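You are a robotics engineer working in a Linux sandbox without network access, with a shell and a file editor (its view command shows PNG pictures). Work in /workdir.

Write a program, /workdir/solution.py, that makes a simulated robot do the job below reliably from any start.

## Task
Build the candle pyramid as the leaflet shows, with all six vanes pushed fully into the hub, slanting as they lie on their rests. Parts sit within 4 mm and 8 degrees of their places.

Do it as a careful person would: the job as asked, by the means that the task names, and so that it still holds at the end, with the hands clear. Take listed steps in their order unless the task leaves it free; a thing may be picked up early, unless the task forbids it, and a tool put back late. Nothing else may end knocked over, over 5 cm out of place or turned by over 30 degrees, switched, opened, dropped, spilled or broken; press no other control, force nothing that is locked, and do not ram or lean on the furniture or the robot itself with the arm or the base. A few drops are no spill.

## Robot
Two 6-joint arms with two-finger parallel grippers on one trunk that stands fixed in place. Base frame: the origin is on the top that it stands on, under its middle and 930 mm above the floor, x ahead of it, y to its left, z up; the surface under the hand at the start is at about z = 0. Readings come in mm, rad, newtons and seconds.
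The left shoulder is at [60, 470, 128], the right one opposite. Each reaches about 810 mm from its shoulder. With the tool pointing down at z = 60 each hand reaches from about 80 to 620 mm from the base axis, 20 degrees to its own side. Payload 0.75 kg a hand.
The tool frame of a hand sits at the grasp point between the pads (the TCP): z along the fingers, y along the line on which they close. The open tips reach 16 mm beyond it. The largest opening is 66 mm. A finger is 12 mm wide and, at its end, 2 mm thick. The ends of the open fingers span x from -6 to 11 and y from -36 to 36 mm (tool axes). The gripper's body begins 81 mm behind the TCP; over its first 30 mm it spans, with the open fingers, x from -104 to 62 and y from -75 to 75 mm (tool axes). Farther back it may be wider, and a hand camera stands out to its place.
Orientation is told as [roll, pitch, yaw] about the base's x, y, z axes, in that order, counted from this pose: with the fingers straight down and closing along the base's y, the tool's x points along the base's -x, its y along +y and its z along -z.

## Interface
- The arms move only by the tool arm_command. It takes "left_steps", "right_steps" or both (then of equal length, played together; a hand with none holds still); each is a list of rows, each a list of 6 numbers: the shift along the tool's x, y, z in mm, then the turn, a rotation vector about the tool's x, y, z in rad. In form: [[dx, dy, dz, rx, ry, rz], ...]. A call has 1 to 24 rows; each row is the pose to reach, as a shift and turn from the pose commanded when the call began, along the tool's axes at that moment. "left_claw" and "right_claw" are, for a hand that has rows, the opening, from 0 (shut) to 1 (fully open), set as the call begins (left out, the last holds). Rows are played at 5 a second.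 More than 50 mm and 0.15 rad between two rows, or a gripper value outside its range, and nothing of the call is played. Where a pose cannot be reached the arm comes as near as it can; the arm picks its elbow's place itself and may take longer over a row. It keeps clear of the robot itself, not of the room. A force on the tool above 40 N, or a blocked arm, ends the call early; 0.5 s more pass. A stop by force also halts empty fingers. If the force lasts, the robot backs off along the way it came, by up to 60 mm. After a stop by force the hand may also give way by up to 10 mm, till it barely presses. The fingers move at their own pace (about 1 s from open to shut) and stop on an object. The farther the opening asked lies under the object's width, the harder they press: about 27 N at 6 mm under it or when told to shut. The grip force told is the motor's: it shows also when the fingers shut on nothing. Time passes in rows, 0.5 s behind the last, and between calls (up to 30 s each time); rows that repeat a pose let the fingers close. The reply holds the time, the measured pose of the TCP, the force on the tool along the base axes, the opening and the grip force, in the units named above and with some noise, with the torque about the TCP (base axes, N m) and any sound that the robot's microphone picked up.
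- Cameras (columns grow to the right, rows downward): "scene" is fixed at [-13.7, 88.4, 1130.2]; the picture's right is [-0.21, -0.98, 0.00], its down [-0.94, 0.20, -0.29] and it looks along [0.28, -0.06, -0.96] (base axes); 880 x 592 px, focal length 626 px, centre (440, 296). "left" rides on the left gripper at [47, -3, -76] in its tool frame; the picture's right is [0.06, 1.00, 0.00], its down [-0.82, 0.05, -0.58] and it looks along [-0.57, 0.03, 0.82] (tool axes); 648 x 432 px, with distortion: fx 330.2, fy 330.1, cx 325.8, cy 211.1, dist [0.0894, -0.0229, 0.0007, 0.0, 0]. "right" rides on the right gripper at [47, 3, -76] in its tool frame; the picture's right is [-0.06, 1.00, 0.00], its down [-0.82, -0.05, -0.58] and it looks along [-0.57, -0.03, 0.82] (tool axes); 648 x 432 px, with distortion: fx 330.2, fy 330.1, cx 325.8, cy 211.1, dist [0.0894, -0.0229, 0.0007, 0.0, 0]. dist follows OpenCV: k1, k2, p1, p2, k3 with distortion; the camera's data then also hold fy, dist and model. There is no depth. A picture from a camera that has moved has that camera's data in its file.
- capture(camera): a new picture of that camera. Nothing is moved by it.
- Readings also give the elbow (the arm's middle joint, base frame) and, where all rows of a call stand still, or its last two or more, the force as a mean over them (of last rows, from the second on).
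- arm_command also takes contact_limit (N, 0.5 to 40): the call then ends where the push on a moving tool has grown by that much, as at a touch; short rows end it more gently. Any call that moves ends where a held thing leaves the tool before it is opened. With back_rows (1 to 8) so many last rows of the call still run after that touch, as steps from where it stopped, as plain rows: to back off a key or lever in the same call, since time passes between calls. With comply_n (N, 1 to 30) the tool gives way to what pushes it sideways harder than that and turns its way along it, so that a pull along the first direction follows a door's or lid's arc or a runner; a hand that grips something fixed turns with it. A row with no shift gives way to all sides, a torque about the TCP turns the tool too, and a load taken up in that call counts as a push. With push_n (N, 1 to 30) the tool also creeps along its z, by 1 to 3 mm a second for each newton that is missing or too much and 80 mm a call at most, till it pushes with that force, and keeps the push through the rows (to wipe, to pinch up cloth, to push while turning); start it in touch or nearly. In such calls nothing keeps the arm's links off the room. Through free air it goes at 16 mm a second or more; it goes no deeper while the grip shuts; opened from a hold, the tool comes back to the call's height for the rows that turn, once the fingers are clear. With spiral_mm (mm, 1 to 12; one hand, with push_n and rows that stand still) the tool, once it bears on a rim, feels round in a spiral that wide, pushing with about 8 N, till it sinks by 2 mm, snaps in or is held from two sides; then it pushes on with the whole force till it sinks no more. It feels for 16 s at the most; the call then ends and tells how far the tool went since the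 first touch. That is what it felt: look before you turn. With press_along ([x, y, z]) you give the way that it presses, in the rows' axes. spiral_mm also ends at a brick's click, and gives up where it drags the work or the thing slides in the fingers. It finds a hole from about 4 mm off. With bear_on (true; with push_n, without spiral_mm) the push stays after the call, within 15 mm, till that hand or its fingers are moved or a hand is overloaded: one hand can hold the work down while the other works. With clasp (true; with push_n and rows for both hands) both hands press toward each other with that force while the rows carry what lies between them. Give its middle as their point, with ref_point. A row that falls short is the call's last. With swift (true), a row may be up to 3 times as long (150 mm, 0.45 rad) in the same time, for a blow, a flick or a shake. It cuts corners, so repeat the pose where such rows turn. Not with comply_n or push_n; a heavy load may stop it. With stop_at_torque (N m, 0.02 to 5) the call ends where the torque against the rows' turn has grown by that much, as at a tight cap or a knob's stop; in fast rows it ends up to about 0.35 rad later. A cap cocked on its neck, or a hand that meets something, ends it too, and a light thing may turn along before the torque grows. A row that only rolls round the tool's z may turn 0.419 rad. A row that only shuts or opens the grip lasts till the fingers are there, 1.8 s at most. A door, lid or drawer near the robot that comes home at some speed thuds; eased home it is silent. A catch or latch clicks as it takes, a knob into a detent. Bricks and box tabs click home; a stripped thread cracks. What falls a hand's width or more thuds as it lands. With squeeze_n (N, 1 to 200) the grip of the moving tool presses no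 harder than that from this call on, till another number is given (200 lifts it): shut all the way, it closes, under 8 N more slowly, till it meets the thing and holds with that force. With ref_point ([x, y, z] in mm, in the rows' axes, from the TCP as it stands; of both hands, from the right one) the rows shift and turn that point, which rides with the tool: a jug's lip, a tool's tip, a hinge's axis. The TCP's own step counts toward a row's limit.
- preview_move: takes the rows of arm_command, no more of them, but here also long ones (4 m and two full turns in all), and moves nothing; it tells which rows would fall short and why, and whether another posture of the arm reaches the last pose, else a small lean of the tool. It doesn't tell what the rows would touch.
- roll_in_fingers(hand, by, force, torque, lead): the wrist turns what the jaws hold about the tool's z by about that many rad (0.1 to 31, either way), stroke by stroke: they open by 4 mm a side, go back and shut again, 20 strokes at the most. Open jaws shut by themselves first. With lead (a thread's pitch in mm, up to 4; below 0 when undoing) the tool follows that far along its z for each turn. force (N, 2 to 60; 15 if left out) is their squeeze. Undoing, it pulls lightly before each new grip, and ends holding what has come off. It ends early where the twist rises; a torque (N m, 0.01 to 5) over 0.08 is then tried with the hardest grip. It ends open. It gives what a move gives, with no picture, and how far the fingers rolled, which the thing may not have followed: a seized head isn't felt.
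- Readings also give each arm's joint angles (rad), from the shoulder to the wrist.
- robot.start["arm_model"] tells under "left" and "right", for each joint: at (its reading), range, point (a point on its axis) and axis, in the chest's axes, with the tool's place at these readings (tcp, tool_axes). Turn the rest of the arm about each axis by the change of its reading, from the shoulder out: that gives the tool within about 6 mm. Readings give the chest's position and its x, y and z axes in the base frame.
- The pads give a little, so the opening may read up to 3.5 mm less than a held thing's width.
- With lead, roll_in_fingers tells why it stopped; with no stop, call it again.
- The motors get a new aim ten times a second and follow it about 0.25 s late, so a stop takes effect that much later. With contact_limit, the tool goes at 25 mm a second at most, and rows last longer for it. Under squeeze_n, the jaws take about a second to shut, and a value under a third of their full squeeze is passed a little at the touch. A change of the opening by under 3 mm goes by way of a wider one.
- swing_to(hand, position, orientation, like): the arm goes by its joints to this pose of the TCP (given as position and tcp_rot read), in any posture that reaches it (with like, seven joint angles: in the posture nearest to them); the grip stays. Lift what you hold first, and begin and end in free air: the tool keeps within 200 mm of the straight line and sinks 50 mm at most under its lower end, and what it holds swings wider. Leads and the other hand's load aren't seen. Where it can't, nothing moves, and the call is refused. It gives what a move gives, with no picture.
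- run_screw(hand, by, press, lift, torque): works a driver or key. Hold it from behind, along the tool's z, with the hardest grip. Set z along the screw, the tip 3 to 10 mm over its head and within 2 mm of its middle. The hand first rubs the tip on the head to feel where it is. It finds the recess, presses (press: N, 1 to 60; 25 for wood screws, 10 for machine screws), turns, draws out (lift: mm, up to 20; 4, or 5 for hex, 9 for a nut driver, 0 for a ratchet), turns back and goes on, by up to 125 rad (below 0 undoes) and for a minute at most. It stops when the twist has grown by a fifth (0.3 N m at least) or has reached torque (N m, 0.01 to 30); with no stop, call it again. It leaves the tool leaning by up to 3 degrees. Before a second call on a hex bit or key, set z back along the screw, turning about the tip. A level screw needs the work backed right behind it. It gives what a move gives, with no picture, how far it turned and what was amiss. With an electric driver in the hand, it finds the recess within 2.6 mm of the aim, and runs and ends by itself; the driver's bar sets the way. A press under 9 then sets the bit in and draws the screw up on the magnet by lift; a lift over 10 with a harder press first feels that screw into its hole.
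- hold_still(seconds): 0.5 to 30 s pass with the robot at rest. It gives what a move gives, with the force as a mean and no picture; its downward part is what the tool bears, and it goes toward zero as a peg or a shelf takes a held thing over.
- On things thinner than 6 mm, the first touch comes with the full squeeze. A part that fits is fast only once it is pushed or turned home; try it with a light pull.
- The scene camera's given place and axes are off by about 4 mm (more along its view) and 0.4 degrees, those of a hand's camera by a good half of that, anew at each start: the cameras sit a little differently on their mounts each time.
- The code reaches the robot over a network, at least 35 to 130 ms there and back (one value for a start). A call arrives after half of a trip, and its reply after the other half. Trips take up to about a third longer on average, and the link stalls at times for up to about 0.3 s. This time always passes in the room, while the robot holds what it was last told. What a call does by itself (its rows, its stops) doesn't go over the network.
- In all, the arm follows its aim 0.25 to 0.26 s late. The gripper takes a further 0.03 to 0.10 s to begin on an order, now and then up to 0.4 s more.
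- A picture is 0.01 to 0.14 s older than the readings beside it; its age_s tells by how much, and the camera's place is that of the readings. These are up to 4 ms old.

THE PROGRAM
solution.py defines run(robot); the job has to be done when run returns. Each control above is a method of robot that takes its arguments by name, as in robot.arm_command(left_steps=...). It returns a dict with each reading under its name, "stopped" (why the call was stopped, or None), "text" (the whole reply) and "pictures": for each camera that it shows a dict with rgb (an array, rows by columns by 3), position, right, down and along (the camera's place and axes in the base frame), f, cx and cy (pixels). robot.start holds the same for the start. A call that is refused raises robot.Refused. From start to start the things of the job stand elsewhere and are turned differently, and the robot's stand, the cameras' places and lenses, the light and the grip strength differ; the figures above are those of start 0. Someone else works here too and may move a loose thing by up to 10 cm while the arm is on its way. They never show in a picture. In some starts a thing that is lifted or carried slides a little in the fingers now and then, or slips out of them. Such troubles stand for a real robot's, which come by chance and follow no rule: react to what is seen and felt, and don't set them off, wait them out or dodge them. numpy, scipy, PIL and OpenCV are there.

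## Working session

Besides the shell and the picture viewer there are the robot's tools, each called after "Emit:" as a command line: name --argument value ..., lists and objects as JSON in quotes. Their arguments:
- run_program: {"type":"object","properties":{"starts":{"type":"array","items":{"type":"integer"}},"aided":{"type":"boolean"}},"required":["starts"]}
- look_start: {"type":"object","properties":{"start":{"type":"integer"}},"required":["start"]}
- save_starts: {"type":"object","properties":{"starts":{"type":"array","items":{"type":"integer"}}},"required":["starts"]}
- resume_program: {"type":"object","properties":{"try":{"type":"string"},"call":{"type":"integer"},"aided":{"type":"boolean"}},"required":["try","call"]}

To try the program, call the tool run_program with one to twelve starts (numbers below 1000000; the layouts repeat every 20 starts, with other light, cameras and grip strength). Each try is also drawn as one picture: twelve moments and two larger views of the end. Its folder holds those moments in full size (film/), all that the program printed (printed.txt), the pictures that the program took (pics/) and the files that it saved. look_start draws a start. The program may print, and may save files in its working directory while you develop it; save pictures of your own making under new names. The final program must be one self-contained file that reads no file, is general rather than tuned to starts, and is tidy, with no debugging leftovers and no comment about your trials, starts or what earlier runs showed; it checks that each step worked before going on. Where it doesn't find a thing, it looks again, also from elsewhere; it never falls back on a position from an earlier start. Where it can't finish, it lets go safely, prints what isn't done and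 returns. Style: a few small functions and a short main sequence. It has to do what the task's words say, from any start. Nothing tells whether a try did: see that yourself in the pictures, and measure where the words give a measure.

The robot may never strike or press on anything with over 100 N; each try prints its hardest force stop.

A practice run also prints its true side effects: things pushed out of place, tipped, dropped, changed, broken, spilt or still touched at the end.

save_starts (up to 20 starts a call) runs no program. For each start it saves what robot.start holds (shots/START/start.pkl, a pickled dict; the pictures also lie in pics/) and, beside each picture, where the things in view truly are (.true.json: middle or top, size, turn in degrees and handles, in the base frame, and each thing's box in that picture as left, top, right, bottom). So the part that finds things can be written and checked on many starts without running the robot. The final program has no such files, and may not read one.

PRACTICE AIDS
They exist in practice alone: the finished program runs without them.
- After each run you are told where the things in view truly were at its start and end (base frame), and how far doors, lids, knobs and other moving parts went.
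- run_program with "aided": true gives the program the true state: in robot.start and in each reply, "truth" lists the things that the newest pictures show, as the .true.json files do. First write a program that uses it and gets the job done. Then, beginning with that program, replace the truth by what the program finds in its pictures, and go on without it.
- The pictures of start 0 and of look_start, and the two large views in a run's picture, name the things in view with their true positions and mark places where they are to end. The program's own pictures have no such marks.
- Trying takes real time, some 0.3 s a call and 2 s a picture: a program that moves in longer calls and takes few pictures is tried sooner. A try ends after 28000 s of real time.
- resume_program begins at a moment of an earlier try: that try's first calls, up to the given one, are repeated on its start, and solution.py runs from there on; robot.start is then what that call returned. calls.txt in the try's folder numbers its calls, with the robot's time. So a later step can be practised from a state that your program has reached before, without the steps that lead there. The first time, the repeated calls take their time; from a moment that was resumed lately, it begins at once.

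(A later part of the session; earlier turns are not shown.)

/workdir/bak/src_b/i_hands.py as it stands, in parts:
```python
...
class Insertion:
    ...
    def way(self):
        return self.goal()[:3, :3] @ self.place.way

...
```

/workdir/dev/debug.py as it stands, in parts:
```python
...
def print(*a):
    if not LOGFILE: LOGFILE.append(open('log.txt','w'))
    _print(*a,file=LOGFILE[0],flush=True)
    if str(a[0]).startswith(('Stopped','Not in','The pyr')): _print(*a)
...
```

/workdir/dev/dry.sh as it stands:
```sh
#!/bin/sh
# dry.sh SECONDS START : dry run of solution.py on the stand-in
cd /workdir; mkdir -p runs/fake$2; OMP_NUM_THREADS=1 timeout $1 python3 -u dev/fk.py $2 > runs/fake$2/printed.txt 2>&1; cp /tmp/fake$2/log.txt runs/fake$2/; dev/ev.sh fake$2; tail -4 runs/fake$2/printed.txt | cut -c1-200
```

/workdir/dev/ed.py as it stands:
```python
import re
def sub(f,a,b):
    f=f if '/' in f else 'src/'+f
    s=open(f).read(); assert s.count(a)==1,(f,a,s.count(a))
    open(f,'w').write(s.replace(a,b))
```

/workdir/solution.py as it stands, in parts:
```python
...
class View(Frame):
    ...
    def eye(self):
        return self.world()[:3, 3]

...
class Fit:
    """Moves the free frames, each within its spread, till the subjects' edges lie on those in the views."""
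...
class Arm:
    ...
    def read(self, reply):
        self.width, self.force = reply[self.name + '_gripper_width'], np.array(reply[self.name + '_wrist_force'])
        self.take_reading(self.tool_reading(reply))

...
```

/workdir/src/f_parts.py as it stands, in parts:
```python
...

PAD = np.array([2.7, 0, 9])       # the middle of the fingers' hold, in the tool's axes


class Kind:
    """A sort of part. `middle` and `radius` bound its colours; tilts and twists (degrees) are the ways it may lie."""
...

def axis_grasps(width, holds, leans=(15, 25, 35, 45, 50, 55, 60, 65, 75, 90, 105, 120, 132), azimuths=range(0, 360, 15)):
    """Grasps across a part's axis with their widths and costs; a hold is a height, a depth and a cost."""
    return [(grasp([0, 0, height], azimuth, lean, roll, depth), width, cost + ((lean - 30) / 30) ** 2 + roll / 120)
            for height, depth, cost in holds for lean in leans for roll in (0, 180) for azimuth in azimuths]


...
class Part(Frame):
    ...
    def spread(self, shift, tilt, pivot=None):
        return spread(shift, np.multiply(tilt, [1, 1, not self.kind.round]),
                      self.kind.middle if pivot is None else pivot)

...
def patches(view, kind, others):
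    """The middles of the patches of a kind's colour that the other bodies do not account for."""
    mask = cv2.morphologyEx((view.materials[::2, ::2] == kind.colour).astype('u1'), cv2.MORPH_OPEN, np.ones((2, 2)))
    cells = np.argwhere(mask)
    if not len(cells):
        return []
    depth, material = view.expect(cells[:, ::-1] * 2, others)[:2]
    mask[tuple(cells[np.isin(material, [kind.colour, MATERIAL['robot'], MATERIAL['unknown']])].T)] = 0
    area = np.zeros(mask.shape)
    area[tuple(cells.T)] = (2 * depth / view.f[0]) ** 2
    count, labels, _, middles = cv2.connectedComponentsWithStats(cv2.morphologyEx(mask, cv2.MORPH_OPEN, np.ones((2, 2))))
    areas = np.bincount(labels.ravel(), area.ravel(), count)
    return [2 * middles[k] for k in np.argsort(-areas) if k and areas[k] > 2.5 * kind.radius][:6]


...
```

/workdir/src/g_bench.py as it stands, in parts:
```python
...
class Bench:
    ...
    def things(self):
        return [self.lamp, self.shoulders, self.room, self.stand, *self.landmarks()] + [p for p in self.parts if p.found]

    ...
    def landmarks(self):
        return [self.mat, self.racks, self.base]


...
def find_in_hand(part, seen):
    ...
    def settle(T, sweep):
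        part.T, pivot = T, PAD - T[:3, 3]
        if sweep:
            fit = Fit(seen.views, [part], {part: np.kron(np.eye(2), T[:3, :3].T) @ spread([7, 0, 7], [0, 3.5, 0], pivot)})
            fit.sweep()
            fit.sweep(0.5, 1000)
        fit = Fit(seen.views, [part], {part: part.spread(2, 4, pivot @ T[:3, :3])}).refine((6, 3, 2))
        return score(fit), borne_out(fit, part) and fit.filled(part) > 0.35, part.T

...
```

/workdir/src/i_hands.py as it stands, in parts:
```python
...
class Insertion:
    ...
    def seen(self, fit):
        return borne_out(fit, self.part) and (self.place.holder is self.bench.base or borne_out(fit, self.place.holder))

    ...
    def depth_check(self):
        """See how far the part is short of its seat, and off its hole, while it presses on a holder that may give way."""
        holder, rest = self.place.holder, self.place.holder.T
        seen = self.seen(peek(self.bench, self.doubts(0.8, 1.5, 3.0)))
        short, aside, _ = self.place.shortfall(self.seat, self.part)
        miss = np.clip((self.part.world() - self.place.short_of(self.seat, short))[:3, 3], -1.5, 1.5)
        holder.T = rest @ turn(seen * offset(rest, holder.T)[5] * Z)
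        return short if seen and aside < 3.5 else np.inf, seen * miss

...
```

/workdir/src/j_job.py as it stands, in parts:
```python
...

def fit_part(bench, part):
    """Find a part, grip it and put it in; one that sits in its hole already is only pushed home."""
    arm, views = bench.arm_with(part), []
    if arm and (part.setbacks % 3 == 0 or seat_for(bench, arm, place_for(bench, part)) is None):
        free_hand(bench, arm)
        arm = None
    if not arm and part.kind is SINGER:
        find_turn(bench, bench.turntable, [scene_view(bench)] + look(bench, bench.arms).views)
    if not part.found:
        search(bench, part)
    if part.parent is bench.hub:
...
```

```bash
cd /workdir; export OMP_NUM_THREADS=1; python3 - <<'E'
exec(open('dev/ed.py').read())
sub('f_parts.py',"""def axis_grasps(width, holds, leans=(15, 25, 35, 45, 50, 55, 60, 65, 75, 90, 105, 120, 132), azimuths=range(0, 360, 15)):""","""def axis_grasps(width, holds, leans=LEANS, azimuths=range(0, 360, 15)):""")
sub('f_parts.py',"""in the tool's axes

""","""in the tool's axes
LEANS = (15, 25, 35, 45, 50, 55, 60, 65, 75, 90, 105, 120, 132)

""")
sub('f_parts.py',"""    count, labels, _, middles = cv2.connectedComponentsWithStats(cv2.morphologyEx(mask, cv2.MORPH_OPEN, np.ones((2, 2))))""","""    mask = cv2.morphologyEx(mask, cv2.MORPH_OPEN, np.ones((2, 2)))
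    count, labels, _, middles = cv2.connectedComponentsWithStats(mask)""")
sub('g_bench.py',"""        return [self.lamp, self.shoulders, self.room, self.stand, *self.landmarks()] + [p for p in self.parts if p.found]""","""        found = [p for p in self.parts if p.found]
        return [self.lamp, self.shoulders, self.room, self.stand, *self.landmarks(), *found]""")
sub('g_bench.py',"""            fit = Fit(seen.views, [part], {part: np.kron(np.eye(2), T[:3, :3].T) @ spread([7, 0, 7], [0, 3.5, 0], pivot)})
""","""            between_pads = np.kron(np.eye(2), T[:3, :3].T) @ spread([7, 0, 7], [0, 3.5, 0], pivot)
            fit = Fit(seen.views, [part], {part: between_pads})
""")
sub('i_hands.py',"See how far the part is short of its seat, and off its hole, while it presses on a holder that may give way.","See how far the part is short of its seat and off its hole, while its holder may be giving way.")
sub('j_job.py','''def fit_part(bench, part):
    """Find a part, grip it and put it in; one that sits in its hole already is only pushed home."""
''','''def fit_part(bench, part):
    """Find a part, grip it and put it in; one that sits in its hole already is only pushed home."""
''')
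E
cat src/*.py | awk 'length>120{print NR": "length": "$0}'; dev/mk.sh; dev/dry.sh 420 13 | cut -c1-130 | tail -26 | head -12;  tail -1 runs/fake13/printed.txt; cat src/*.py > solution.py; python3 -m py_compile solution.py; rm -rf bak/src_l; cp -r src bak/src_l
```

```text
sin4 c130 t149: laz-45/lean35/dn g18.5 > 3.9 0.0 T-0.1 T0.0 T-0.1 T-0.1
pil5 c167 t193: laz75/lean45/dn g18.5 <no way to put the pillar in as it is held>
pil5 c183 t217: > 6.1 -0.1 T0.0
pil6 c203 t236: laz-105/lean35/dn g18.5 > 6.0 -0.0 T0.0
pil7 c230 t268: laz75/lean35/dn g18.5 > 6.0 0.0 T0.1
pil8 c258 t303: laz0/lean25/dn g18.5 > 6.0 -0.0 T-0.1 T0.4 T0.1 T0.0 T0.1
cro9 c289 t337: laz45/lean25/dn g24.5 > 34.1 25.9 17.6 9.4 1.1 0.0 T0.0
hub1 c328 t376: raz-46/lean35/dn g13.9 > 11.0 2.9 -0.1 T-0.0
van10 c360 t411: raz90/lean20/dn g6.5 > 10.3 2.5 0.6 F2.8
pre10 c390 t442: F2.6 g0.0 T-0.1
rot10 c403 t456: T0.1 g0.0 T-0.4 <swing left -0>
van11 c416 t474: raz90/lean20/dn g6.5 > 10.6 2.9 2.8 3.0 T-0.1 F3.6
The pyramid is built.
```

Emit:
run_program --starts '[152,153,154,155,156,157,158,159,160,161,162,163]'

```text
start 152: the program ran to its end; ended at 857 s after 659 calls; force stops 0; side effects: none; picture: runs/027_start152/film.png
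truly, at the start (base frame, mm): green turntable middle [136.0, 250.0, 77.0], turned -83.0 degrees; carol singer middle [415.0, -93.0, 42.0], turned -173.0 degrees; carol singer middle [452.0, 18.0, 42.0], turned -122.0 degrees; carol singer middle [444.0, -307.0, 42.0], turned -6.0 degrees; turned pillar middle [220.0, 385.0, 81.0], turned -90.0 degrees; turned pillar middle [280.0, 385.0, 81.0], turned -90.0 degrees; turned pillar middle [340.0, 385.0, 81.0], turned -90.0 degrees; turned pillar middle [400.0, 385.0, 81.0], turned -90.0 degrees; roof cross middle [422.0, 255.0, 18.0], turned -45.0 degrees; vane hub middle [445.0, -374.0, 20.0], turned 167.0 degrees; pyramid vane middle [209.0, -145.0, 30.0], turned -91.0 degrees; pyramid vane middle [209.0, -277.0, 30.0], turned -91.0 degrees; pyramid vane middle [279.0, -145.0, 30.0], turned -91.0 degrees; pyramid vane middle [279.0, -277.0, 30.0], turned -91.0 degrees; pyramid vane middle [349.0, -145.0, 30.0], turned -91.0 degrees; pyramid vane middle [349.0, -277.0, 30.0], turned -91.0 degrees
truly, at the end (base frame, mm): green turntable middle [310.0, 40.0, 103.0], turned -10.0 degrees; carol singer middle [297.0, 75.0, 69.0], turned -152.0 degrees; carol singer middle [348.0, 33.0, 69.0], turned -162.0 degrees; carol singer middle [286.0, 11.0, 69.0], turned 75.0 degrees; turned pillar middle [370.0, -20.0, 87.0], turned -30.0 degrees; turned pillar middle [370.0, 100.0, 87.0], turned -90.0 degrees; turned pillar middle [250.0, -21.0, 87.0], turned 165.0 degrees; turned pillar middle [250.0, 100.0, 87.0], turned 179.0 degrees; roof cross middle [310.0, 40.0, 148.0], turned -45.0 degrees; vane hub middle [310.0, 40.0, 186.0], turned -2.0 degrees; pyramid vane middle [344.0, 94.0, 175.0], turned 57.0 degrees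; pyramid vane middle [277.0, -14.0, 176.0], turned -122.0 degrees; pyramid vane middle [374.0, 38.0, 175.0], turned -2.0 degrees; pyramid vane middle [246.0, 44.0, 175.0], turned 176.0 degrees; pyramid vane middle [341.0, -15.0, 175.0], turned -61.0 degrees; pyramid vane middle [281.0, 97.0, 175.0], turned 117.0 degrees
The pyramid is built.

start 153: the program ran to its end; ended at 860 s after 629 calls; force stops 0; side effects: none; picture: runs/027_start153/film.png
truly, at the start (base frame, mm): green turntable middle [156.0, 221.0, 77.0], turned 116.0 degrees; carol singer middle [508.0, 15.0, 42.0], turned 16.0 degrees; carol singer middle [506.0, -433.0, 10.0], turned 5.0 degrees; carol singer middle [220.0, -99.0, 42.0], turned 98.0 degrees; turned pillar middle [270.0, 335.0, 81.0], turned -90.0 degrees; turned pillar middle [330.0, 335.0, 81.0], turned -90.0 degrees; turned pillar middle [390.0, 335.0, 81.0], turned -90.0 degrees; turned pillar middle [450.0, 335.0, 81.0], turned -90.0 degrees; roof cross middle [472.0, 205.0, 18.0], turned -45.0 degrees; vane hub middle [490.0, -335.0, 32.0], turned -90.0 degrees; pyramid vane middle [259.0, -195.0, 30.0], turned -91.0 degrees; pyramid vane middle [259.0, -327.0, 30.0], turned -91.0 degrees; pyramid vane middle [329.0, -195.0, 30.0], turned -91.0 degrees; pyramid vane middle [329.0, -327.0, 30.0], turned -91.0 degrees; pyramid vane middle [399.0, -195.0, 30.0], turned -91.0 degrees; pyramid vane middle [399.0, -327.0, 30.0], turned -91.0 degrees
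truly, at the end (base frame, mm): green turntable middle [360.0, -10.0, 103.0], turned -132.0 degrees; carol singer middle [349.0, 27.0, 69.0], turned -27.0 degrees; carol singer middle [335.0, -38.0, 69.0], turned 152.0 degrees; carol singer middle [398.0, -18.0, 69.0], turned 20.0 degrees; turned pillar middle [420.0, -70.0, 87.0], turned 0.0 degrees; turned pillar middle [420.0, 50.0, 87.0], turned -60.0 degrees; turned pillar middle [300.0, -70.0, 87.0], turned 165.0 degrees; turned pillar middle [300.0, 50.0, 87.0], turned -165.0 degrees; roof cross middle [361.0, -10.0, 148.0], turned -135.0 degrees; vane hub middle [361.0, -10.0, 186.0], turned 39.0 degrees; pyramid vane middle [411.0, 29.0, 175.0], turned 37.0 degrees; pyramid vane middle [311.0, -50.0, 176.0], turned -141.0 degrees; pyramid vane middle [420.0, -33.0, 175.0], turned -21.0 degrees; pyramid vane middle [302.0, 14.0, 176.0], turned 157.0 degrees; pyramid vane middle [371.0, -73.0, 175.0], turned -81.0 degrees; pyramid vane middle [352.0, 53.0, 175.0], turned 97.0 degrees
The pyramid is built.

start 154: the program ran to its end; ended at 1093 s after 789 calls; force stops 0; side effects: none; picture: runs/027_start154/film.png
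truly, at the start (base frame, mm): green turntable middle [141.0, 178.0, 84.0], turned 95.0 degrees; carol singer middle [496.0, -239.0, 22.0], turned -90.0 degrees; carol singer middle [142.0, -201.0, 30.0], turned 10.0 degrees; carol singer middle [496.0, -292.0, 22.0], turned 90.0 degrees; turned pillar middle [220.0, 285.0, 81.0], turned -90.0 degrees; turned pillar middle [280.0, 285.0, 81.0], turned -90.0 degrees; turned pillar middle [340.0, 285.0, 81.0], turned -90.0 degrees; turned pillar middle [400.0, 285.0, 81.0], turned -90.0 degrees; roof cross middle [422.0, 155.0, 18.0], turned -45.0 degrees; vane hub middle [421.0, -468.0, 20.0], turned 41.0 degrees; pyramid vane middle [209.0, -245.0, 30.0], turned -91.0 degrees; pyramid vane middle [209.0, -377.0, 30.0], turned -91.0 degrees; pyramid vane middle [279.0, -245.0, 30.0], turned -91.0 degrees; pyramid vane middle [279.0, -377.0, 30.0], turned -91.0 degrees; pyramid vane middle [349.0, -245.0, 30.0], turned -91.0 degrees; pyramid vane middle [349.0, -377.0, 30.0], turned -91.0 degrees
truly, at the end (base frame, mm): green turntable middle [310.0, -60.0, 103.0], turned 105.0 degrees; carol singer middle [347.0, -70.0, 69.0], turned 54.0 degrees; carol singer middle [301.0, -23.0, 69.0], turned 59.0 degrees; carol singer middle [284.0, -87.0, 69.0], turned -33.0 degrees; turned pillar middle [371.0, -120.0, 87.0], turned 165.0 degrees; turned pillar middle [370.0, 0.0, 87.0], turned 179.0 degrees; turned pillar middle [250.0, -120.0, 87.0], turned 151.0 degrees; turned pillar middle [250.0, 0.0, 87.0], turned -167.0 degrees; roof cross middle [311.0, -60.0, 148.0], turned -135.0 degrees; vane hub middle [311.0, -60.0, 186.0], turned -132.0 degrees; pyramid vane middle [354.0, -13.0, 175.0], turned 46.0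 degrees; pyramid vane middle [268.0, -106.0, 176.0], turned -133.0 degrees; pyramid vane middle [373.0, -74.0, 175.0], turned -13.0 degrees; pyramid vane middle [249.0, -45.0, 175.0], turned 166.0 degrees; pyramid vane middle [331.0, -120.0, 175.0], turned -71.0 degrees; pyramid vane middle [293.0, 1.0, 175.0], turned 106.0 degrees
The pyramid is built.

start 155: the program ran to its end; ended at 978 s after 683 calls; force stops 0; side effects: none; picture: runs/027_start155/film.png
truly, at the start (base frame, mm): green turntable middle [131.0, 141.0, 79.0], turned -7.0 degrees; carol singer middle [496.0, -288.0, 22.0], turned -90.0 degrees; carol singer middle [168.0, -85.0, 42.0], turned 52.0 degrees; carol singer middle [116.0, -282.0, 30.0], turned 30.0 degrees; turned pillar middle [220.0, 285.0, 81.0], turned -90.0 degrees; turned pillar middle [280.0, 285.0, 81.0], turned -90.0 degrees; turned pillar middle [340.0, 285.0, 81.0], turned -90.0 degrees; turned pillar middle [400.0, 285.0, 81.0], turned -90.0 degrees; roof cross middle [422.0, 155.0, 18.0], turned -45.0 degrees; vane hub middle [266.0, -478.0, 20.0], turned -170.0 degrees; pyramid vane middle [209.0, -245.0, 30.0], turned -91.0 degrees; pyramid vane middle [209.0, -377.0, 30.0], turned -91.0 degrees; pyramid vane middle [279.0, -245.0, 30.0], turned -91.0 degrees; pyramid vane middle [279.0, -377.0, 30.0], turned -91.0 degrees; pyramid vane middle [349.0, -245.0, 30.0], turned -91.0 degrees; pyramid vane middle [349.0, -377.0, 30.0], turned -91.0 degrees
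truly, at the end (base frame, mm): green turntable middle [310.0, -60.0, 103.0], turned -17.0 degrees; carol singer middle [346.0, -71.0, 69.0], turned 4.0 degrees; carol singer middle [302.0, -23.0, 69.0], turned 79.0 degrees; carol singer middle [282.0, -85.0, 69.0], turned 74.0 degrees; turned pillar middle [370.0, -120.0, 87.0], turned -165.0 degrees; turned pillar middle [370.0, 0.0, 87.0], turned -60.0 degrees; turned pillar middle [250.0, -120.0, 87.0], turned 165.0 degrees; turned pillar middle [250.0, 0.0, 87.0], turned -165.0 degrees; roof cross middle [310.0, -60.0, 148.0], turned -135.0 degrees; vane hub middle [310.0, -59.0, 186.0], turned 50.0 degrees; pyramid vane middle [352.0, -11.0, 175.0], turned 48.0 degrees; pyramid vane middle [270.0, -108.0, 176.0], turned -130.0 degrees; pyramid vane middle [373.0, -70.0, 175.0], turned -10.0 degrees; pyramid vane middle [248.0, -47.0, 175.0], turned 168.0 degrees; pyramid vane middle [333.0, -119.0, 175.0], turned -69.0 degrees; pyramid vane middle [290.0, 1.0, 175.0], turned 108.0 degrees
Setback: no way to put the pillar in as it is held
The pyramid is built.

start 156: the program ran to its end; ended at 870 s after 639 calls; force stops 0; side effects: none; picture: runs/027_start156/film.png
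truly, at the start (base frame, mm): green turntable middle [121.0, 88.0, 79.0], turned -8.0 degrees; carol singer middle [400.0, -253.0, 42.0], turned 32.0 degrees; carol singer middle [399.0, -172.0, 42.0], turned 118.0 degrees; carol singer middle [229.0, -364.0, 30.0], turned -30.0 degrees; turned pillar middle [280.0, 385.0, 81.0], turned -90.0 degrees; turned pillar middle [340.0, 385.0, 81.0], turned -90.0 degrees; turned pillar middle [400.0, 385.0, 81.0], turned -90.0 degrees; roof cross middle [422.0, 255.0, 18.0], turned -45.0 degrees; vane hub middle [385.0, -384.0, 20.0], turned 160.0 degrees; pyramid vane middle [209.0, -145.0, 30.0], turned -91.0 degrees; pyramid vane middle [209.0, -277.0, 30.0], turned -91.0 degrees; pyramid vane middle [279.0, -145.0, 30.0], turned -91.0 degrees; pyramid vane middle [279.0, -277.0, 30.0], turned -91.0 degrees; pyramid vane middle [349.0, -145.0, 30.0], turned -91.0 degrees; pyramid vane middle [349.0, -277.0, 30.0], turned -91.0 degrees; pyramid base middle [310.0, 40.0, 27.0], turned -90.0 degrees
truly, at the end (base frame, mm): green turntable middle [310.0, 40.0, 103.0], turned -1.0 degrees; carol singer middle [291.0, 8.0, 69.0], turned 90.0 degrees; carol singer middle [292.0, 74.0, 69.0], turned 91.0 degrees; turned pillar middle [370.0, -20.0, 87.0], turned 0.0 degrees; turned pillar middle [371.0, 100.0, 87.0], turned -165.0 degrees; turned pillar middle [250.0, -20.0, 87.0], turned 165.0 degrees; turned pillar middle [250.0, 100.0, 87.0], turned 165.0 degrees; roof cross middle [310.0, 40.0, 148.0], turned -135.0 degrees; vane hub middle [310.0, 41.0, 186.0], turned -9.0 degrees; pyramid vane middle [351.0, 89.0, 175.0], turned 49.0 degrees; pyramid vane middle [271.0, -8.0, 176.0], turned -129.0 degrees;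 pyramid vane middle [373.0, 30.0, 175.0], turned -10.0 degrees; pyramid vane middle [247.0, 53.0, 175.0], turned 169.0 degrees; pyramid vane middle [334.0, -19.0, 175.0], turned -68.0 degrees; pyramid vane middle [289.0, 100.0, 175.0], turned 109.0 degrees; long cardboard box middle [340.0, -680.0, 100.0], turned -178.0 degrees
Setback: the hub is not as it was seen
The pyramid is built.

start 157: the program ran to its end; ended at 882 s after 654 calls; force stops 0; side effects: none; picture: runs/027_start157/film.png
truly, at the start (base frame, mm): green turntable middle [240.0, 245.0, 94.0], turned -90.0 degrees; carol singer middle [442.0, -8.0, 42.0], turned -49.0 degrees; carol singer middle [260.0, -384.0, 30.0], turned -173.0 degrees; carol singer middle [402.0, -212.0, 42.0], turned 157.0 degrees; turned pillar middle [220.0, 385.0, 81.0], turned -90.0 degrees; turned pillar middle [280.0, 385.0, 81.0], turned -90.0 degrees; turned pillar middle [340.0, 385.0, 81.0], turned -90.0 degrees; turned pillar middle [400.0, 385.0, 81.0], turned -90.0 degrees; roof cross middle [422.0, 255.0, 18.0], turned -45.0 degrees; vane hub middle [133.0, -205.0, 20.0], turned -20.0 degrees; pyramid vane middle [209.0, -145.0, 30.0], turned -91.0 degrees; pyramid vane middle [209.0, -277.0, 30.0], turned -91.0 degrees; pyramid vane middle [279.0, -145.0, 30.0], turned -91.0 degrees; pyramid vane middle [279.0, -277.0, 30.0], turned -91.0 degrees; pyramid vane middle [349.0, -145.0, 30.0], turned -91.0 degrees; pyramid vane middle [349.0, -277.0, 30.0], turned -91.0 degrees
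truly, at the end (base frame, mm): green turntable middle [311.0, 40.0, 103.0], turned -114.0 degrees; carol singer middle [295.0, 5.0, 69.0], turned 164.0 degrees; carol singer middle [288.0, 71.0, 69.0], turned -123.0 degrees; turned pillar middle [370.0, -20.0, 87.0], turned -30.0 degrees; turned pillar middle [370.0, 100.0, 87.0], turned -90.0 degrees; turned pillar middle [250.0, -20.0, 87.0], turned 165.0 degrees; turned pillar middle [250.0, 100.0, 87.0], turned 180.0 degrees; roof cross middle [310.0, 40.0, 148.0], turned -45.0 degrees; vane hub middle [310.0, 40.0, 186.0], turned 116.0 degrees; pyramid vane middle [347.0, 92.0, 175.0], turned 55.0 degrees; pyramid vane middle [275.0, -12.0, 176.0], turned -125.0 degrees; pyramid vane middle [374.0, 35.0, 175.0], turned -4.0 degrees; pyramid vane middle [247.0, 45.0, 175.0], turned 175.0 degrees; pyramid vane middle [339.0, -17.0, 175.0], turned -64.0 degrees; pyramid vane middle [283.0, 97.0, 175.0], turned 115.0 degrees; long cardboard box middle [340.0, -680.0, 100.0], turned -178.0 degrees
The pyramid is built.

start 158: the program ran to its end; ended at 956 s after 671 calls; force stops 0; side effects: none; picture: runs/027_start158/film.png
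truly, at the start (base frame, mm): green turntable middle [180.0, 207.0, 84.0], turned -82.0 degrees; carol singer middle [187.0, -94.0, 30.0], turned -14.0 degrees; carol singer middle [457.0, -255.0, 42.0], turned -120.0 degrees; carol singer middle [430.0, -470.0, 30.0], turned 21.0 degrees; turned pillar middle [270.0, 285.0, 81.0], turned -90.0 degrees; turned pillar middle [330.0, 285.0, 81.0], turned -90.0 degrees; turned pillar middle [390.0, 285.0, 81.0], turned -90.0 degrees; turned pillar middle [450.0, 285.0, 81.0], turned -90.0 degrees; roof cross middle [472.0, 155.0, 18.0], turned -45.0 degrees; vane hub middle [261.0, -477.0, 20.0], turned -93.0 degrees; pyramid vane middle [259.0, -245.0, 30.0], turned -91.0 degrees; pyramid vane middle [259.0, -377.0, 30.0], turned -91.0 degrees; pyramid vane middle [329.0, -245.0, 30.0], turned -91.0 degrees; pyramid vane middle [329.0, -377.0, 30.0], turned -91.0 degrees; pyramid vane middle [399.0, -245.0, 30.0], turned -91.0 degrees; pyramid vane middle [399.0, -377.0, 30.0], turned -91.0 degrees
truly, at the end (base frame, mm): green turntable middle [360.0, -59.0, 103.0], turned 105.0 degrees; carol singer middle [350.0, -22.0, 69.0], turned 29.0 degrees; carol singer middle [333.0, -86.0, 69.0], turned -60.0 degrees; carol singer middle [397.0, -69.0, 69.0], turned 7.0 degrees; turned pillar middle [420.0, -120.0, 87.0], turned 150.0 degrees; turned pillar middle [420.0, 0.0, 87.0], turned -60.0 degrees; turned pillar middle [300.0, -120.0, 87.0], turned 165.0 degrees; turned pillar middle [300.0, 0.0, 87.0], turned -165.0 degrees; roof cross middle [361.0, -60.0, 148.0], turned -135.0 degrees; vane hub middle [360.0, -59.0, 186.0], turned -72.0 degrees; pyramid vane middle [404.0, -13.0, 175.0], turned 46.0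 degrees; pyramid vane middle [317.0, -105.0, 176.0], turned -133.0 degrees; pyramid vane middle [423.0, -73.0, 175.0], turned -13.0 degrees; pyramid vane middle [299.0, -44.0, 176.0], turned 166.0 degrees; pyramid vane middle [380.0, -120.0, 175.0], turned -72.0 degrees; pyramid vane middle [343.0, 2.0, 175.0], turned 106.0 degrees
The pyramid is built.

start 159: the program ran to its end; ended at 908 s after 673 calls; force stops 0; side effects: none; picture: runs/027_start159/film.png
truly, at the start (base frame, mm): green turntable middle [132.0, 205.0, 84.0], turned 42.0 degrees; carol singer middle [111.0, 48.0, 10.0], turned 94.0 degrees; carol singer middle [416.0, -306.0, 42.0], turned -13.0 degrees; carol singer middle [316.0, -418.0, 30.0], turned -140.0 degrees; turned pillar middle [220.0, 335.0, 81.0], turned -90.0 degrees; turned pillar middle [280.0, 335.0, 81.0], turned -90.0 degrees; turned pillar middle [340.0, 335.0, 81.0], turned -90.0 degrees; turned pillar middle [400.0, 335.0, 81.0], turned -90.0 degrees; roof cross middle [422.0, 205.0, 18.0], turned -45.0 degrees; vane hub middle [452.0, -421.0, 20.0], turned -43.0 degrees; pyramid vane middle [209.0, -195.0, 30.0], turned -91.0 degrees; pyramid vane middle [209.0, -327.0, 30.0], turned -91.0 degrees; pyramid vane middle [279.0, -195.0, 30.0], turned -91.0 degrees; pyramid vane middle [279.0, -327.0, 30.0], turned -91.0 degrees; pyramid vane middle [349.0, -195.0, 30.0], turned -91.0 degrees; pyramid vane middle [349.0, -327.0, 30.0], turned -91.0 degrees
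truly, at the end (base frame, mm): green turntable middle [310.0, -10.0, 103.0], turned 119.0 degrees; carol singer middle [292.0, 23.0, 69.0], turned 54.0 degrees; carol singer middle [290.0, -43.0, 69.0], turned -57.0 degrees; carol singer middle [348.0, -11.0, 69.0], turned -156.0 degrees; turned pillar middle [370.0, -70.0, 87.0], turned -15.0 degrees; turned pillar middle [370.0, 50.0, 87.0], turned -75.0 degrees; turned pillar middle [250.0, -70.0, 87.0], turned 165.0 degrees; turned pillar middle [250.0, 50.0, 87.0], turned 180.0 degrees; roof cross middle [311.0, -10.0, 148.0], turned -135.0 degrees; vane hub middle [310.0, -10.0, 186.0], turned 113.0 degrees; pyramid vane middle [350.0, 40.0, 175.0], turned 51.0 degrees; pyramid vane middle [272.0, -60.0, 176.0], turned -127.0 degrees; pyramid vane middle [373.0, -19.0, 175.0], turned -8.0 degrees; pyramid vane middle [247.0, -1.0, 175.0], turned 171.0 degrees; pyramid vane middle [334.0, -69.0, 175.0], turned -68.0 degrees; pyramid vane middle [287.0, 49.0, 175.0], turned 111.0 degrees
The pyramid is built.

start 160: the program ran to its end; ended at 897 s after 620 calls; force stops 0; side effects: none; picture: runs/027_start160/film.png
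truly, at the start (base frame, mm): green turntable middle [169.0, 142.0, 77.0], turned 110.0 degrees; carol singer middle [496.0, -117.0, 42.0], turned -167.0 degrees; carol singer middle [321.0, -465.0, 30.0], turned -101.0 degrees; carol singer middle [495.0, -404.0, 42.0], turned -89.0 degrees; turned pillar middle [270.0, 285.0, 81.0], turned -90.0 degrees; turned pillar middle [330.0, 285.0, 81.0], turned -90.0 degrees; turned pillar middle [390.0, 285.0, 81.0], turned -90.0 degrees; turned pillar middle [450.0, 285.0, 81.0], turned -90.0 degrees; roof cross middle [472.0, 155.0, 18.0], turned -45.0 degrees; vane hub middle [476.0, -463.0, 20.0], turned -11.0 degrees; pyramid vane middle [259.0, -245.0, 30.0], turned -91.0 degrees; pyramid vane middle [259.0, -377.0, 30.0], turned -91.0 degrees; pyramid vane middle [329.0, -245.0, 30.0], turned -91.0 degrees; pyramid vane middle [329.0, -377.0, 30.0], turned -91.0 degrees; pyramid vane middle [399.0, -245.0, 30.0], turned -91.0 degrees; pyramid vane middle [399.0, -377.0, 30.0], turned -91.0 degrees
truly, at the end (base frame, mm): green turntable middle [360.0, -60.0, 103.0], turned -138.0 degrees; carol singer middle [396.0, -72.0, 69.0], turned -139.0 degrees; carol singer middle [352.0, -24.0, 69.0], turned 1.0 degrees; carol singer middle [332.0, -86.0, 69.0], turned 14.0 degrees; turned pillar middle [420.0, 0.0, 87.0], turned 165.0 degrees; turned pillar middle [300.0, -120.0, 87.0], turned 164.0 degrees; turned pillar middle [300.0, 0.0, 87.0], turned -165.0 degrees; roof cross middle [361.0, -60.0, 148.0], turned -135.0 degrees; vane hub middle [360.0, -60.0, 186.0], turned 165.0 degrees; pyramid vane middle [406.0, -16.0, 175.0], turned 44.0 degrees; pyramid vane middle [316.0, -105.0, 176.0], turned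 -134.0 degrees; pyramid vane middle [422.0, -77.0, 175.0], turned -15.0 degrees; pyramid vane middle [299.0, -43.0, 175.0], turned 164.0 degrees; pyramid vane middle [376.0, -122.0, 175.0], turned -75.0 degrees; pyramid vane middle [345.0, 1.0, 175.0], turned 104.0 degrees; long cardboard box middle [390.0, -780.0, 100.0], turned -178.0 degrees
The pyramid is built.

start 161: the program ran to its end; ended at 856 s after 647 calls; force stops 0; side effects: none; picture: runs/027_start161/film.png
truly, at the start (base frame, mm): green turntable middle [132.0, 232.0, 84.0], turned 13.0 degrees; carol singer middle [404.0, -155.0, 42.0], turned -1.0 degrees; carol singer middle [398.0, -212.0, 42.0], turned 38.0 degrees; carol singer middle [399.0, -354.0, 42.0], turned -170.0 degrees; turned pillar middle [220.0, 335.0, 81.0], turned -90.0 degrees; turned pillar middle [280.0, 335.0, 81.0], turned -90.0 degrees; turned pillar middle [340.0, 335.0, 81.0], turned -90.0 degrees; turned pillar middle [400.0, 335.0, 81.0], turned -90.0 degrees; roof cross middle [422.0, 205.0, 18.0], turned -45.0 degrees; vane hub middle [443.0, -413.0, 20.0], turned 38.0 degrees; pyramid vane middle [209.0, -195.0, 30.0], turned -91.0 degrees; pyramid vane middle [209.0, -327.0, 30.0], turned -91.0 degrees; pyramid vane middle [279.0, -195.0, 30.0], turned -91.0 degrees; pyramid vane middle [279.0, -327.0, 30.0], turned -91.0 degrees; pyramid vane middle [349.0, -195.0, 30.0], turned -91.0 degrees; pyramid vane middle [349.0, -327.0, 30.0], turned -91.0 degrees
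truly, at the end (base frame, mm): green turntable middle [310.0, -10.0, 103.0], turned 122.0 degrees; carol singer middle [292.0, -44.0, 69.0], turned 10.0 degrees; carol singer middle [348.0, -8.0, 69.0], turned 164.0 degrees; turned pillar middle [371.0, -70.0, 87.0], turned -15.0 degrees; turned pillar middle [371.0, 50.0, 87.0], turned -75.0 degrees; turned pillar middle [250.0, -70.0, 87.0], turned 164.0 degrees; turned pillar middle [250.0, 50.0, 87.0], turned 180.0 degrees; roof cross middle [311.0, -10.0, 148.0], turned -135.0 degrees; vane hub middle [310.0, -10.0, 186.0], turned 173.0 degrees; pyramid vane middle [349.0, 40.0, 175.0], turned 52.0 degrees; pyramid vane middle [272.0, -60.0, 176.0], turned -128.0 degrees; pyramid vane middle [373.0, -18.0, 175.0], turned -8.0 degrees; pyramid vane middle [247.0, -1.0, 175.0], turned 171.0 degrees; pyramid vane middle [335.0, -68.0, 175.0], turned -67.0 degrees; pyramid vane middle [287.0, 49.0, 175.0], turned 111.0 degrees; long cardboard box middle [340.0, -730.0, 100.0], turned -178.0 degrees
The pyramid is built.

start 162: the program ran to its end; ended at 859 s after 632 calls; force stops 0; side effects: none; picture: runs/027_start162/film.png
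truly, at the start (base frame, mm): green turntable middle [119.0, 195.0, 79.0], turned 88.0 degrees; carol singer middle [163.0, -229.0, 42.0], turned 7.0 degrees; carol singer middle [407.0, -155.0, 42.0], turned 147.0 degrees; turned pillar middle [280.0, 385.0, 81.0], turned -90.0 degrees; turned pillar middle [340.0, 385.0, 81.0], turned -90.0 degrees; turned pillar middle [400.0, 385.0, 81.0], turned -90.0 degrees; roof cross middle [422.0, 255.0, 18.0], turned -45.0 degrees; vane hub middle [125.0, -308.0, 20.0], turned -45.0 degrees; pyramid vane middle [209.0, -145.0, 30.0], turned -91.0 degrees; pyramid vane middle [209.0, -277.0, 30.0], turned -91.0 degrees; pyramid vane middle [279.0, -145.0, 30.0], turned -91.0 degrees; pyramid vane middle [279.0, -277.0, 30.0], turned -91.0 degrees; pyramid vane middle [349.0, -145.0, 30.0], turned -91.0 degrees; pyramid vane middle [349.0, -277.0, 30.0], turned -91.0 degrees; pyramid base middle [310.0, 40.0, 27.0], turned -90.0 degrees; pyramid parts board middle [340.0, 40.0, 18.0], turned -90.0 degrees
truly, at the end (base frame, mm): green turntable middle [310.0, 40.0, 103.0], turned 9.0 degrees; carol singer middle [296.0, 5.0, 69.0], turned -73.0 degrees; carol singer middle [348.0, 47.0, 69.0], turned -74.0 degrees; carol singer middle [286.0, 70.0, 69.0], turned -145.0 degrees; turned pillar middle [370.0, -20.0, 87.0], turned 0.0 degrees; turned pillar middle [370.0, 100.0, 87.0], turned -165.0 degrees; turned pillar middle [250.0, -20.0, 87.0], turned 165.0 degrees; turned pillar middle [250.0, 100.0, 87.0], turned 165.0 degrees; roof cross middle [311.0, 40.0, 148.0], turned -45.0 degrees; vane hub middle [310.0, 40.0, 186.0], turned 117.0 degrees; pyramid vane middle [346.0, 93.0, 175.0], turned 56.0 degrees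; pyramid vane middle [276.0, -12.0, 176.0], turned -123.0 degrees; pyramid vane middle [374.0, 37.0, 175.0], turned -3.0 degrees; pyramid vane middle [246.0, 45.0, 175.0], turned 175.0 degrees; pyramid vane middle [340.0, -16.0, 175.0], turned -63.0 degrees; pyramid vane middle [282.0, 98.0, 175.0], turned 115.0 degrees
The pyramid is built.

start 163: the program ran to its end; ended at 1053 s after 717 calls; force stops 0; side effects: none; picture: runs/027_start163/film.png
truly, at the start (base frame, mm): green turntable middle [115.0, 219.0, 79.0], turned 13.0 degrees; carol singer middle [146.0, 86.0, 30.0], turned 136.0 degrees; carol singer middle [386.0, -128.0, 22.0], turned 86.0 degrees; carol singer middle [444.0, -58.0, 42.0], turned 84.0 degrees; turned pillar middle [220.0, 385.0, 81.0], turned -90.0 degrees; turned pillar middle [280.0, 385.0, 81.0], turned -90.0 degrees; turned pillar middle [340.0, 385.0, 81.0], turned -90.0 degrees; turned pillar middle [400.0, 385.0, 81.0], turned -90.0 degrees; roof cross middle [422.0, 255.0, 18.0], turned -45.0 degrees; vane hub middle [447.0, -366.0, 20.0], turned 15.0 degrees; pyramid vane middle [209.0, -145.0, 30.0], turned -91.0 degrees; pyramid vane middle [209.0, -277.0, 30.0], turned -91.0 degrees; pyramid vane middle [279.0, -145.0, 30.0], turned -91.0 degrees; pyramid vane middle [279.0, -277.0, 30.0], turned -91.0 degrees; pyramid vane middle [349.0, -145.0, 30.0], turned -90.0 degrees; pyramid vane middle [349.0, -277.0, 30.0], turned -91.0 degrees
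truly, at the end (base frame, mm): green turntable middle [310.0, 40.0, 103.0], turned 118.0 degrees; carol singer middle [292.0, 73.0, 69.0], turned 164.0 degrees; carol singer middle [290.0, 8.0, 69.0], turned -3.0 degrees; carol singer middle [348.0, 39.0, 69.0], turned 98.0 degrees; turned pillar middle [370.0, -20.0, 87.0], turned -15.0 degrees; turned pillar middle [370.0, 100.0, 87.0], turned -90.0 degrees; turned pillar middle [250.0, -20.0, 87.0], turned 165.0 degrees; turned pillar middle [250.0, 100.0, 87.0], turned 154.0 degrees; roof cross middle [310.0, 40.0, 148.0], turned -135.0 degrees; vane hub middle [310.0, 41.0, 186.0], turned 176.0 degrees; pyramid vane middle [347.0, 93.0, 175.0], turned 55.0 degrees; pyramid vane middle [275.0, -12.0, 176.0], turned -124.0 degrees; pyramid vane middle [374.0, 36.0, 175.0], turned -4.0 degrees; pyramid vane middle [247.0, 46.0, 175.0], turned 175.0 degrees; pyramid vane middle [339.0, -16.0, 175.0], turned -63.0 degrees; pyramid vane middle [284.0, 98.0, 175.0], turned 115.0 degrees
Setback: the right arm cannot reach
Setback: the vane was not seen in front of its hole
Setback: the vane was not seen in front of its hole
Setback: no way to put the vane in as it is held
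The pyramid is built.
```

```bash
cd /workdir; ls; cat src/*.py | cmp - solution.py && echo same; ls runs | tail -30; ls runs/027_start156 runs/027_start156/film; ls runs/027_start156/pics | tail -8
```

```text
__pycache__
bak
dev
pics
runs
shots
solution.py
src
start0
same
026_start141
026_start142
026_start143
026_start144
026_start145
026_start146
026_start147
026_start148
026_start149
026_start150
026_start151
027_start152
027_start153
027_start154
027_start155
027_start156
027_start157
027_start158
027_start159
027_start160
027_start161
027_start162
027_start163
fake
fake0
fake10
fake13
fake14
fake2
fake3
runs/027_start156:
calls.txt
film
film.png
pics
printed.txt
solution.py

runs/027_start156/film:
00_0s.png
01_20s.png
02_68s.png
03_103s.png
04_141s.png
05_196s.png
06_313s.png
07_434s.png
08_573s.png
09_670s.png
10_785s.png
11_870s.png
682_left.json
682_left.png
683_right.json
683_right.png
686_left.json
686_left.png
687_right.json
687_right.png
```

```bash
cd /workdir; for s in 156 157 160 161; do ls runs/027_start$s/pics | grep scene | grep png | tail -2; ls runs/027_start$s/film | tail -1; cat runs/027_start$s/printed.txt; done; python3 -c "
from PIL import Image
print(Image.open('runs/027_start156/film.png').size)"
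```

```text
118_scene.png
161_scene.png
11_870s.png
Setback: the hub is not as it was seen
The pyramid is built.
123_scene.png
159_scene.png
11_882s.png
The pyramid is built.
118_scene.png
155_scene.png
11_897s.png
The pyramid is built.
119_scene.png
159_scene.png
11_856s.png
The pyramid is built.
(1280, 1000)
```

View /workdir/runs/027_start156/film.png

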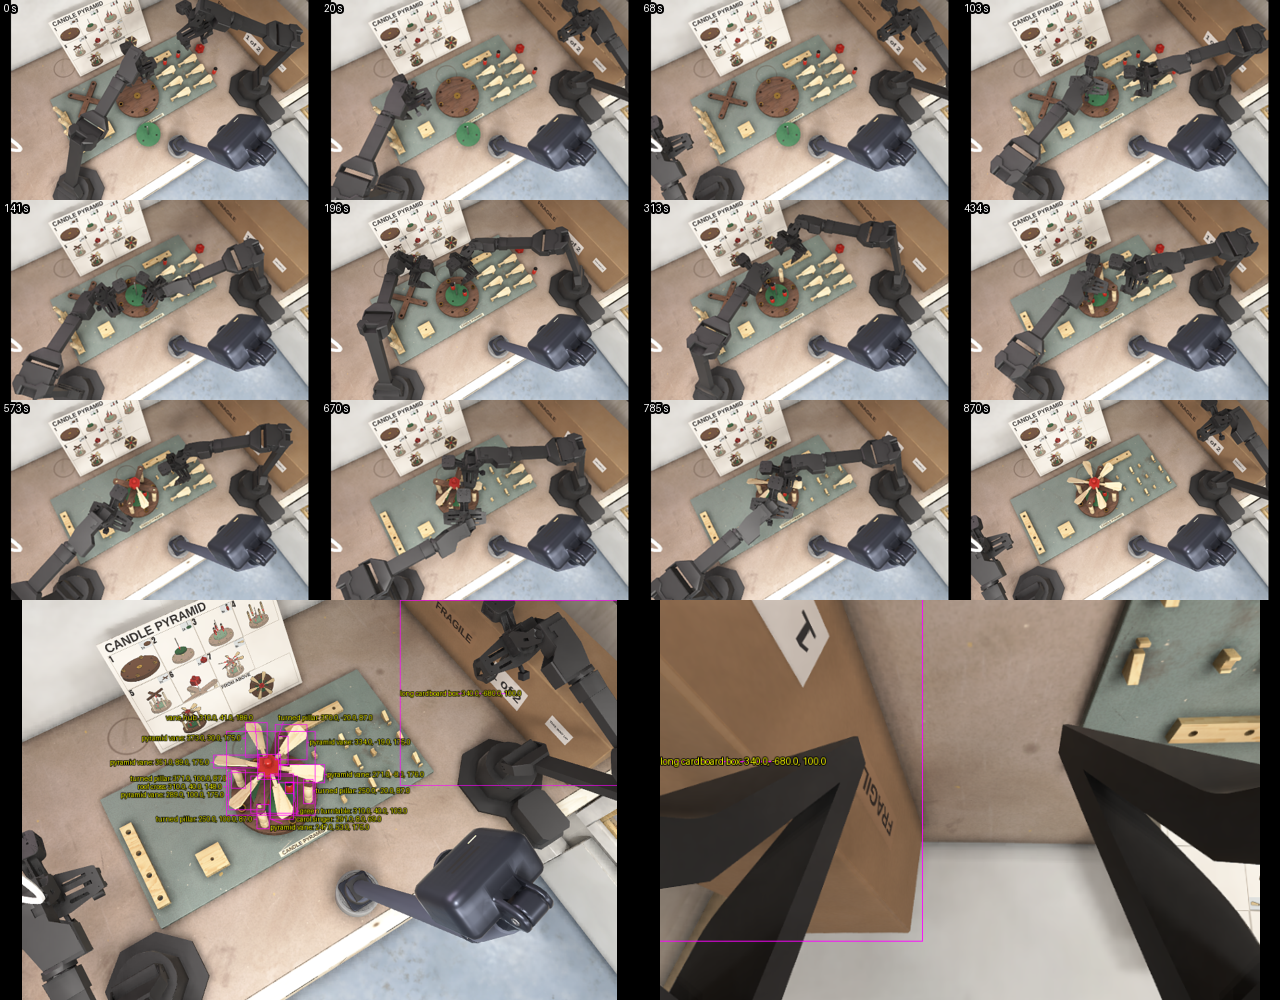

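```bash
cd /workdir; python3 - <<'E'
from PIL import Image
import glob,os
rows=[]
for s in (156,157,160,161):
    f=sorted([p for p in glob.glob(f'runs/027_start{s}/pics/*.png') if 'scene' not in p],key=lambda p:int(os.path.basename(p).split('_')[0]))
    rows.append(f[-4:-1])
    print(f[-4:])
W,H=520,346
im=Image.new('RGB',(W*3,H*4))
for r,fs in enumerate(rows):
    for c,p in enumerate(fs):
        im.paste(Image.open(p).resize((W,H)),(c*W,r*H))
im.save('/tmp/v.png')
E
```

```text
['runs/027_start156/pics/682_left.png', 'runs/027_start156/pics/683_right.png', 'runs/027_start156/pics/686_left.png', 'runs/027_start156/pics/687_right.png']
['runs/027_start157/pics/697_left.png', 'runs/027_start157/pics/698_right.png', 'runs/027_start157/pics/701_left.png', 'runs/027_start157/pics/702_right.png']
['runs/027_start160/pics/662_left.png', 'runs/027_start160/pics/663_right.png', 'runs/027_start160/pics/666_left.png', 'runs/027_start160/pics/667_right.png']
['runs/027_start161/pics/691_left.png', 'runs/027_start161/pics/692_right.png', 'runs/027_start161/pics/695_left.png', 'runs/027_start161/pics/696_right.png']
```

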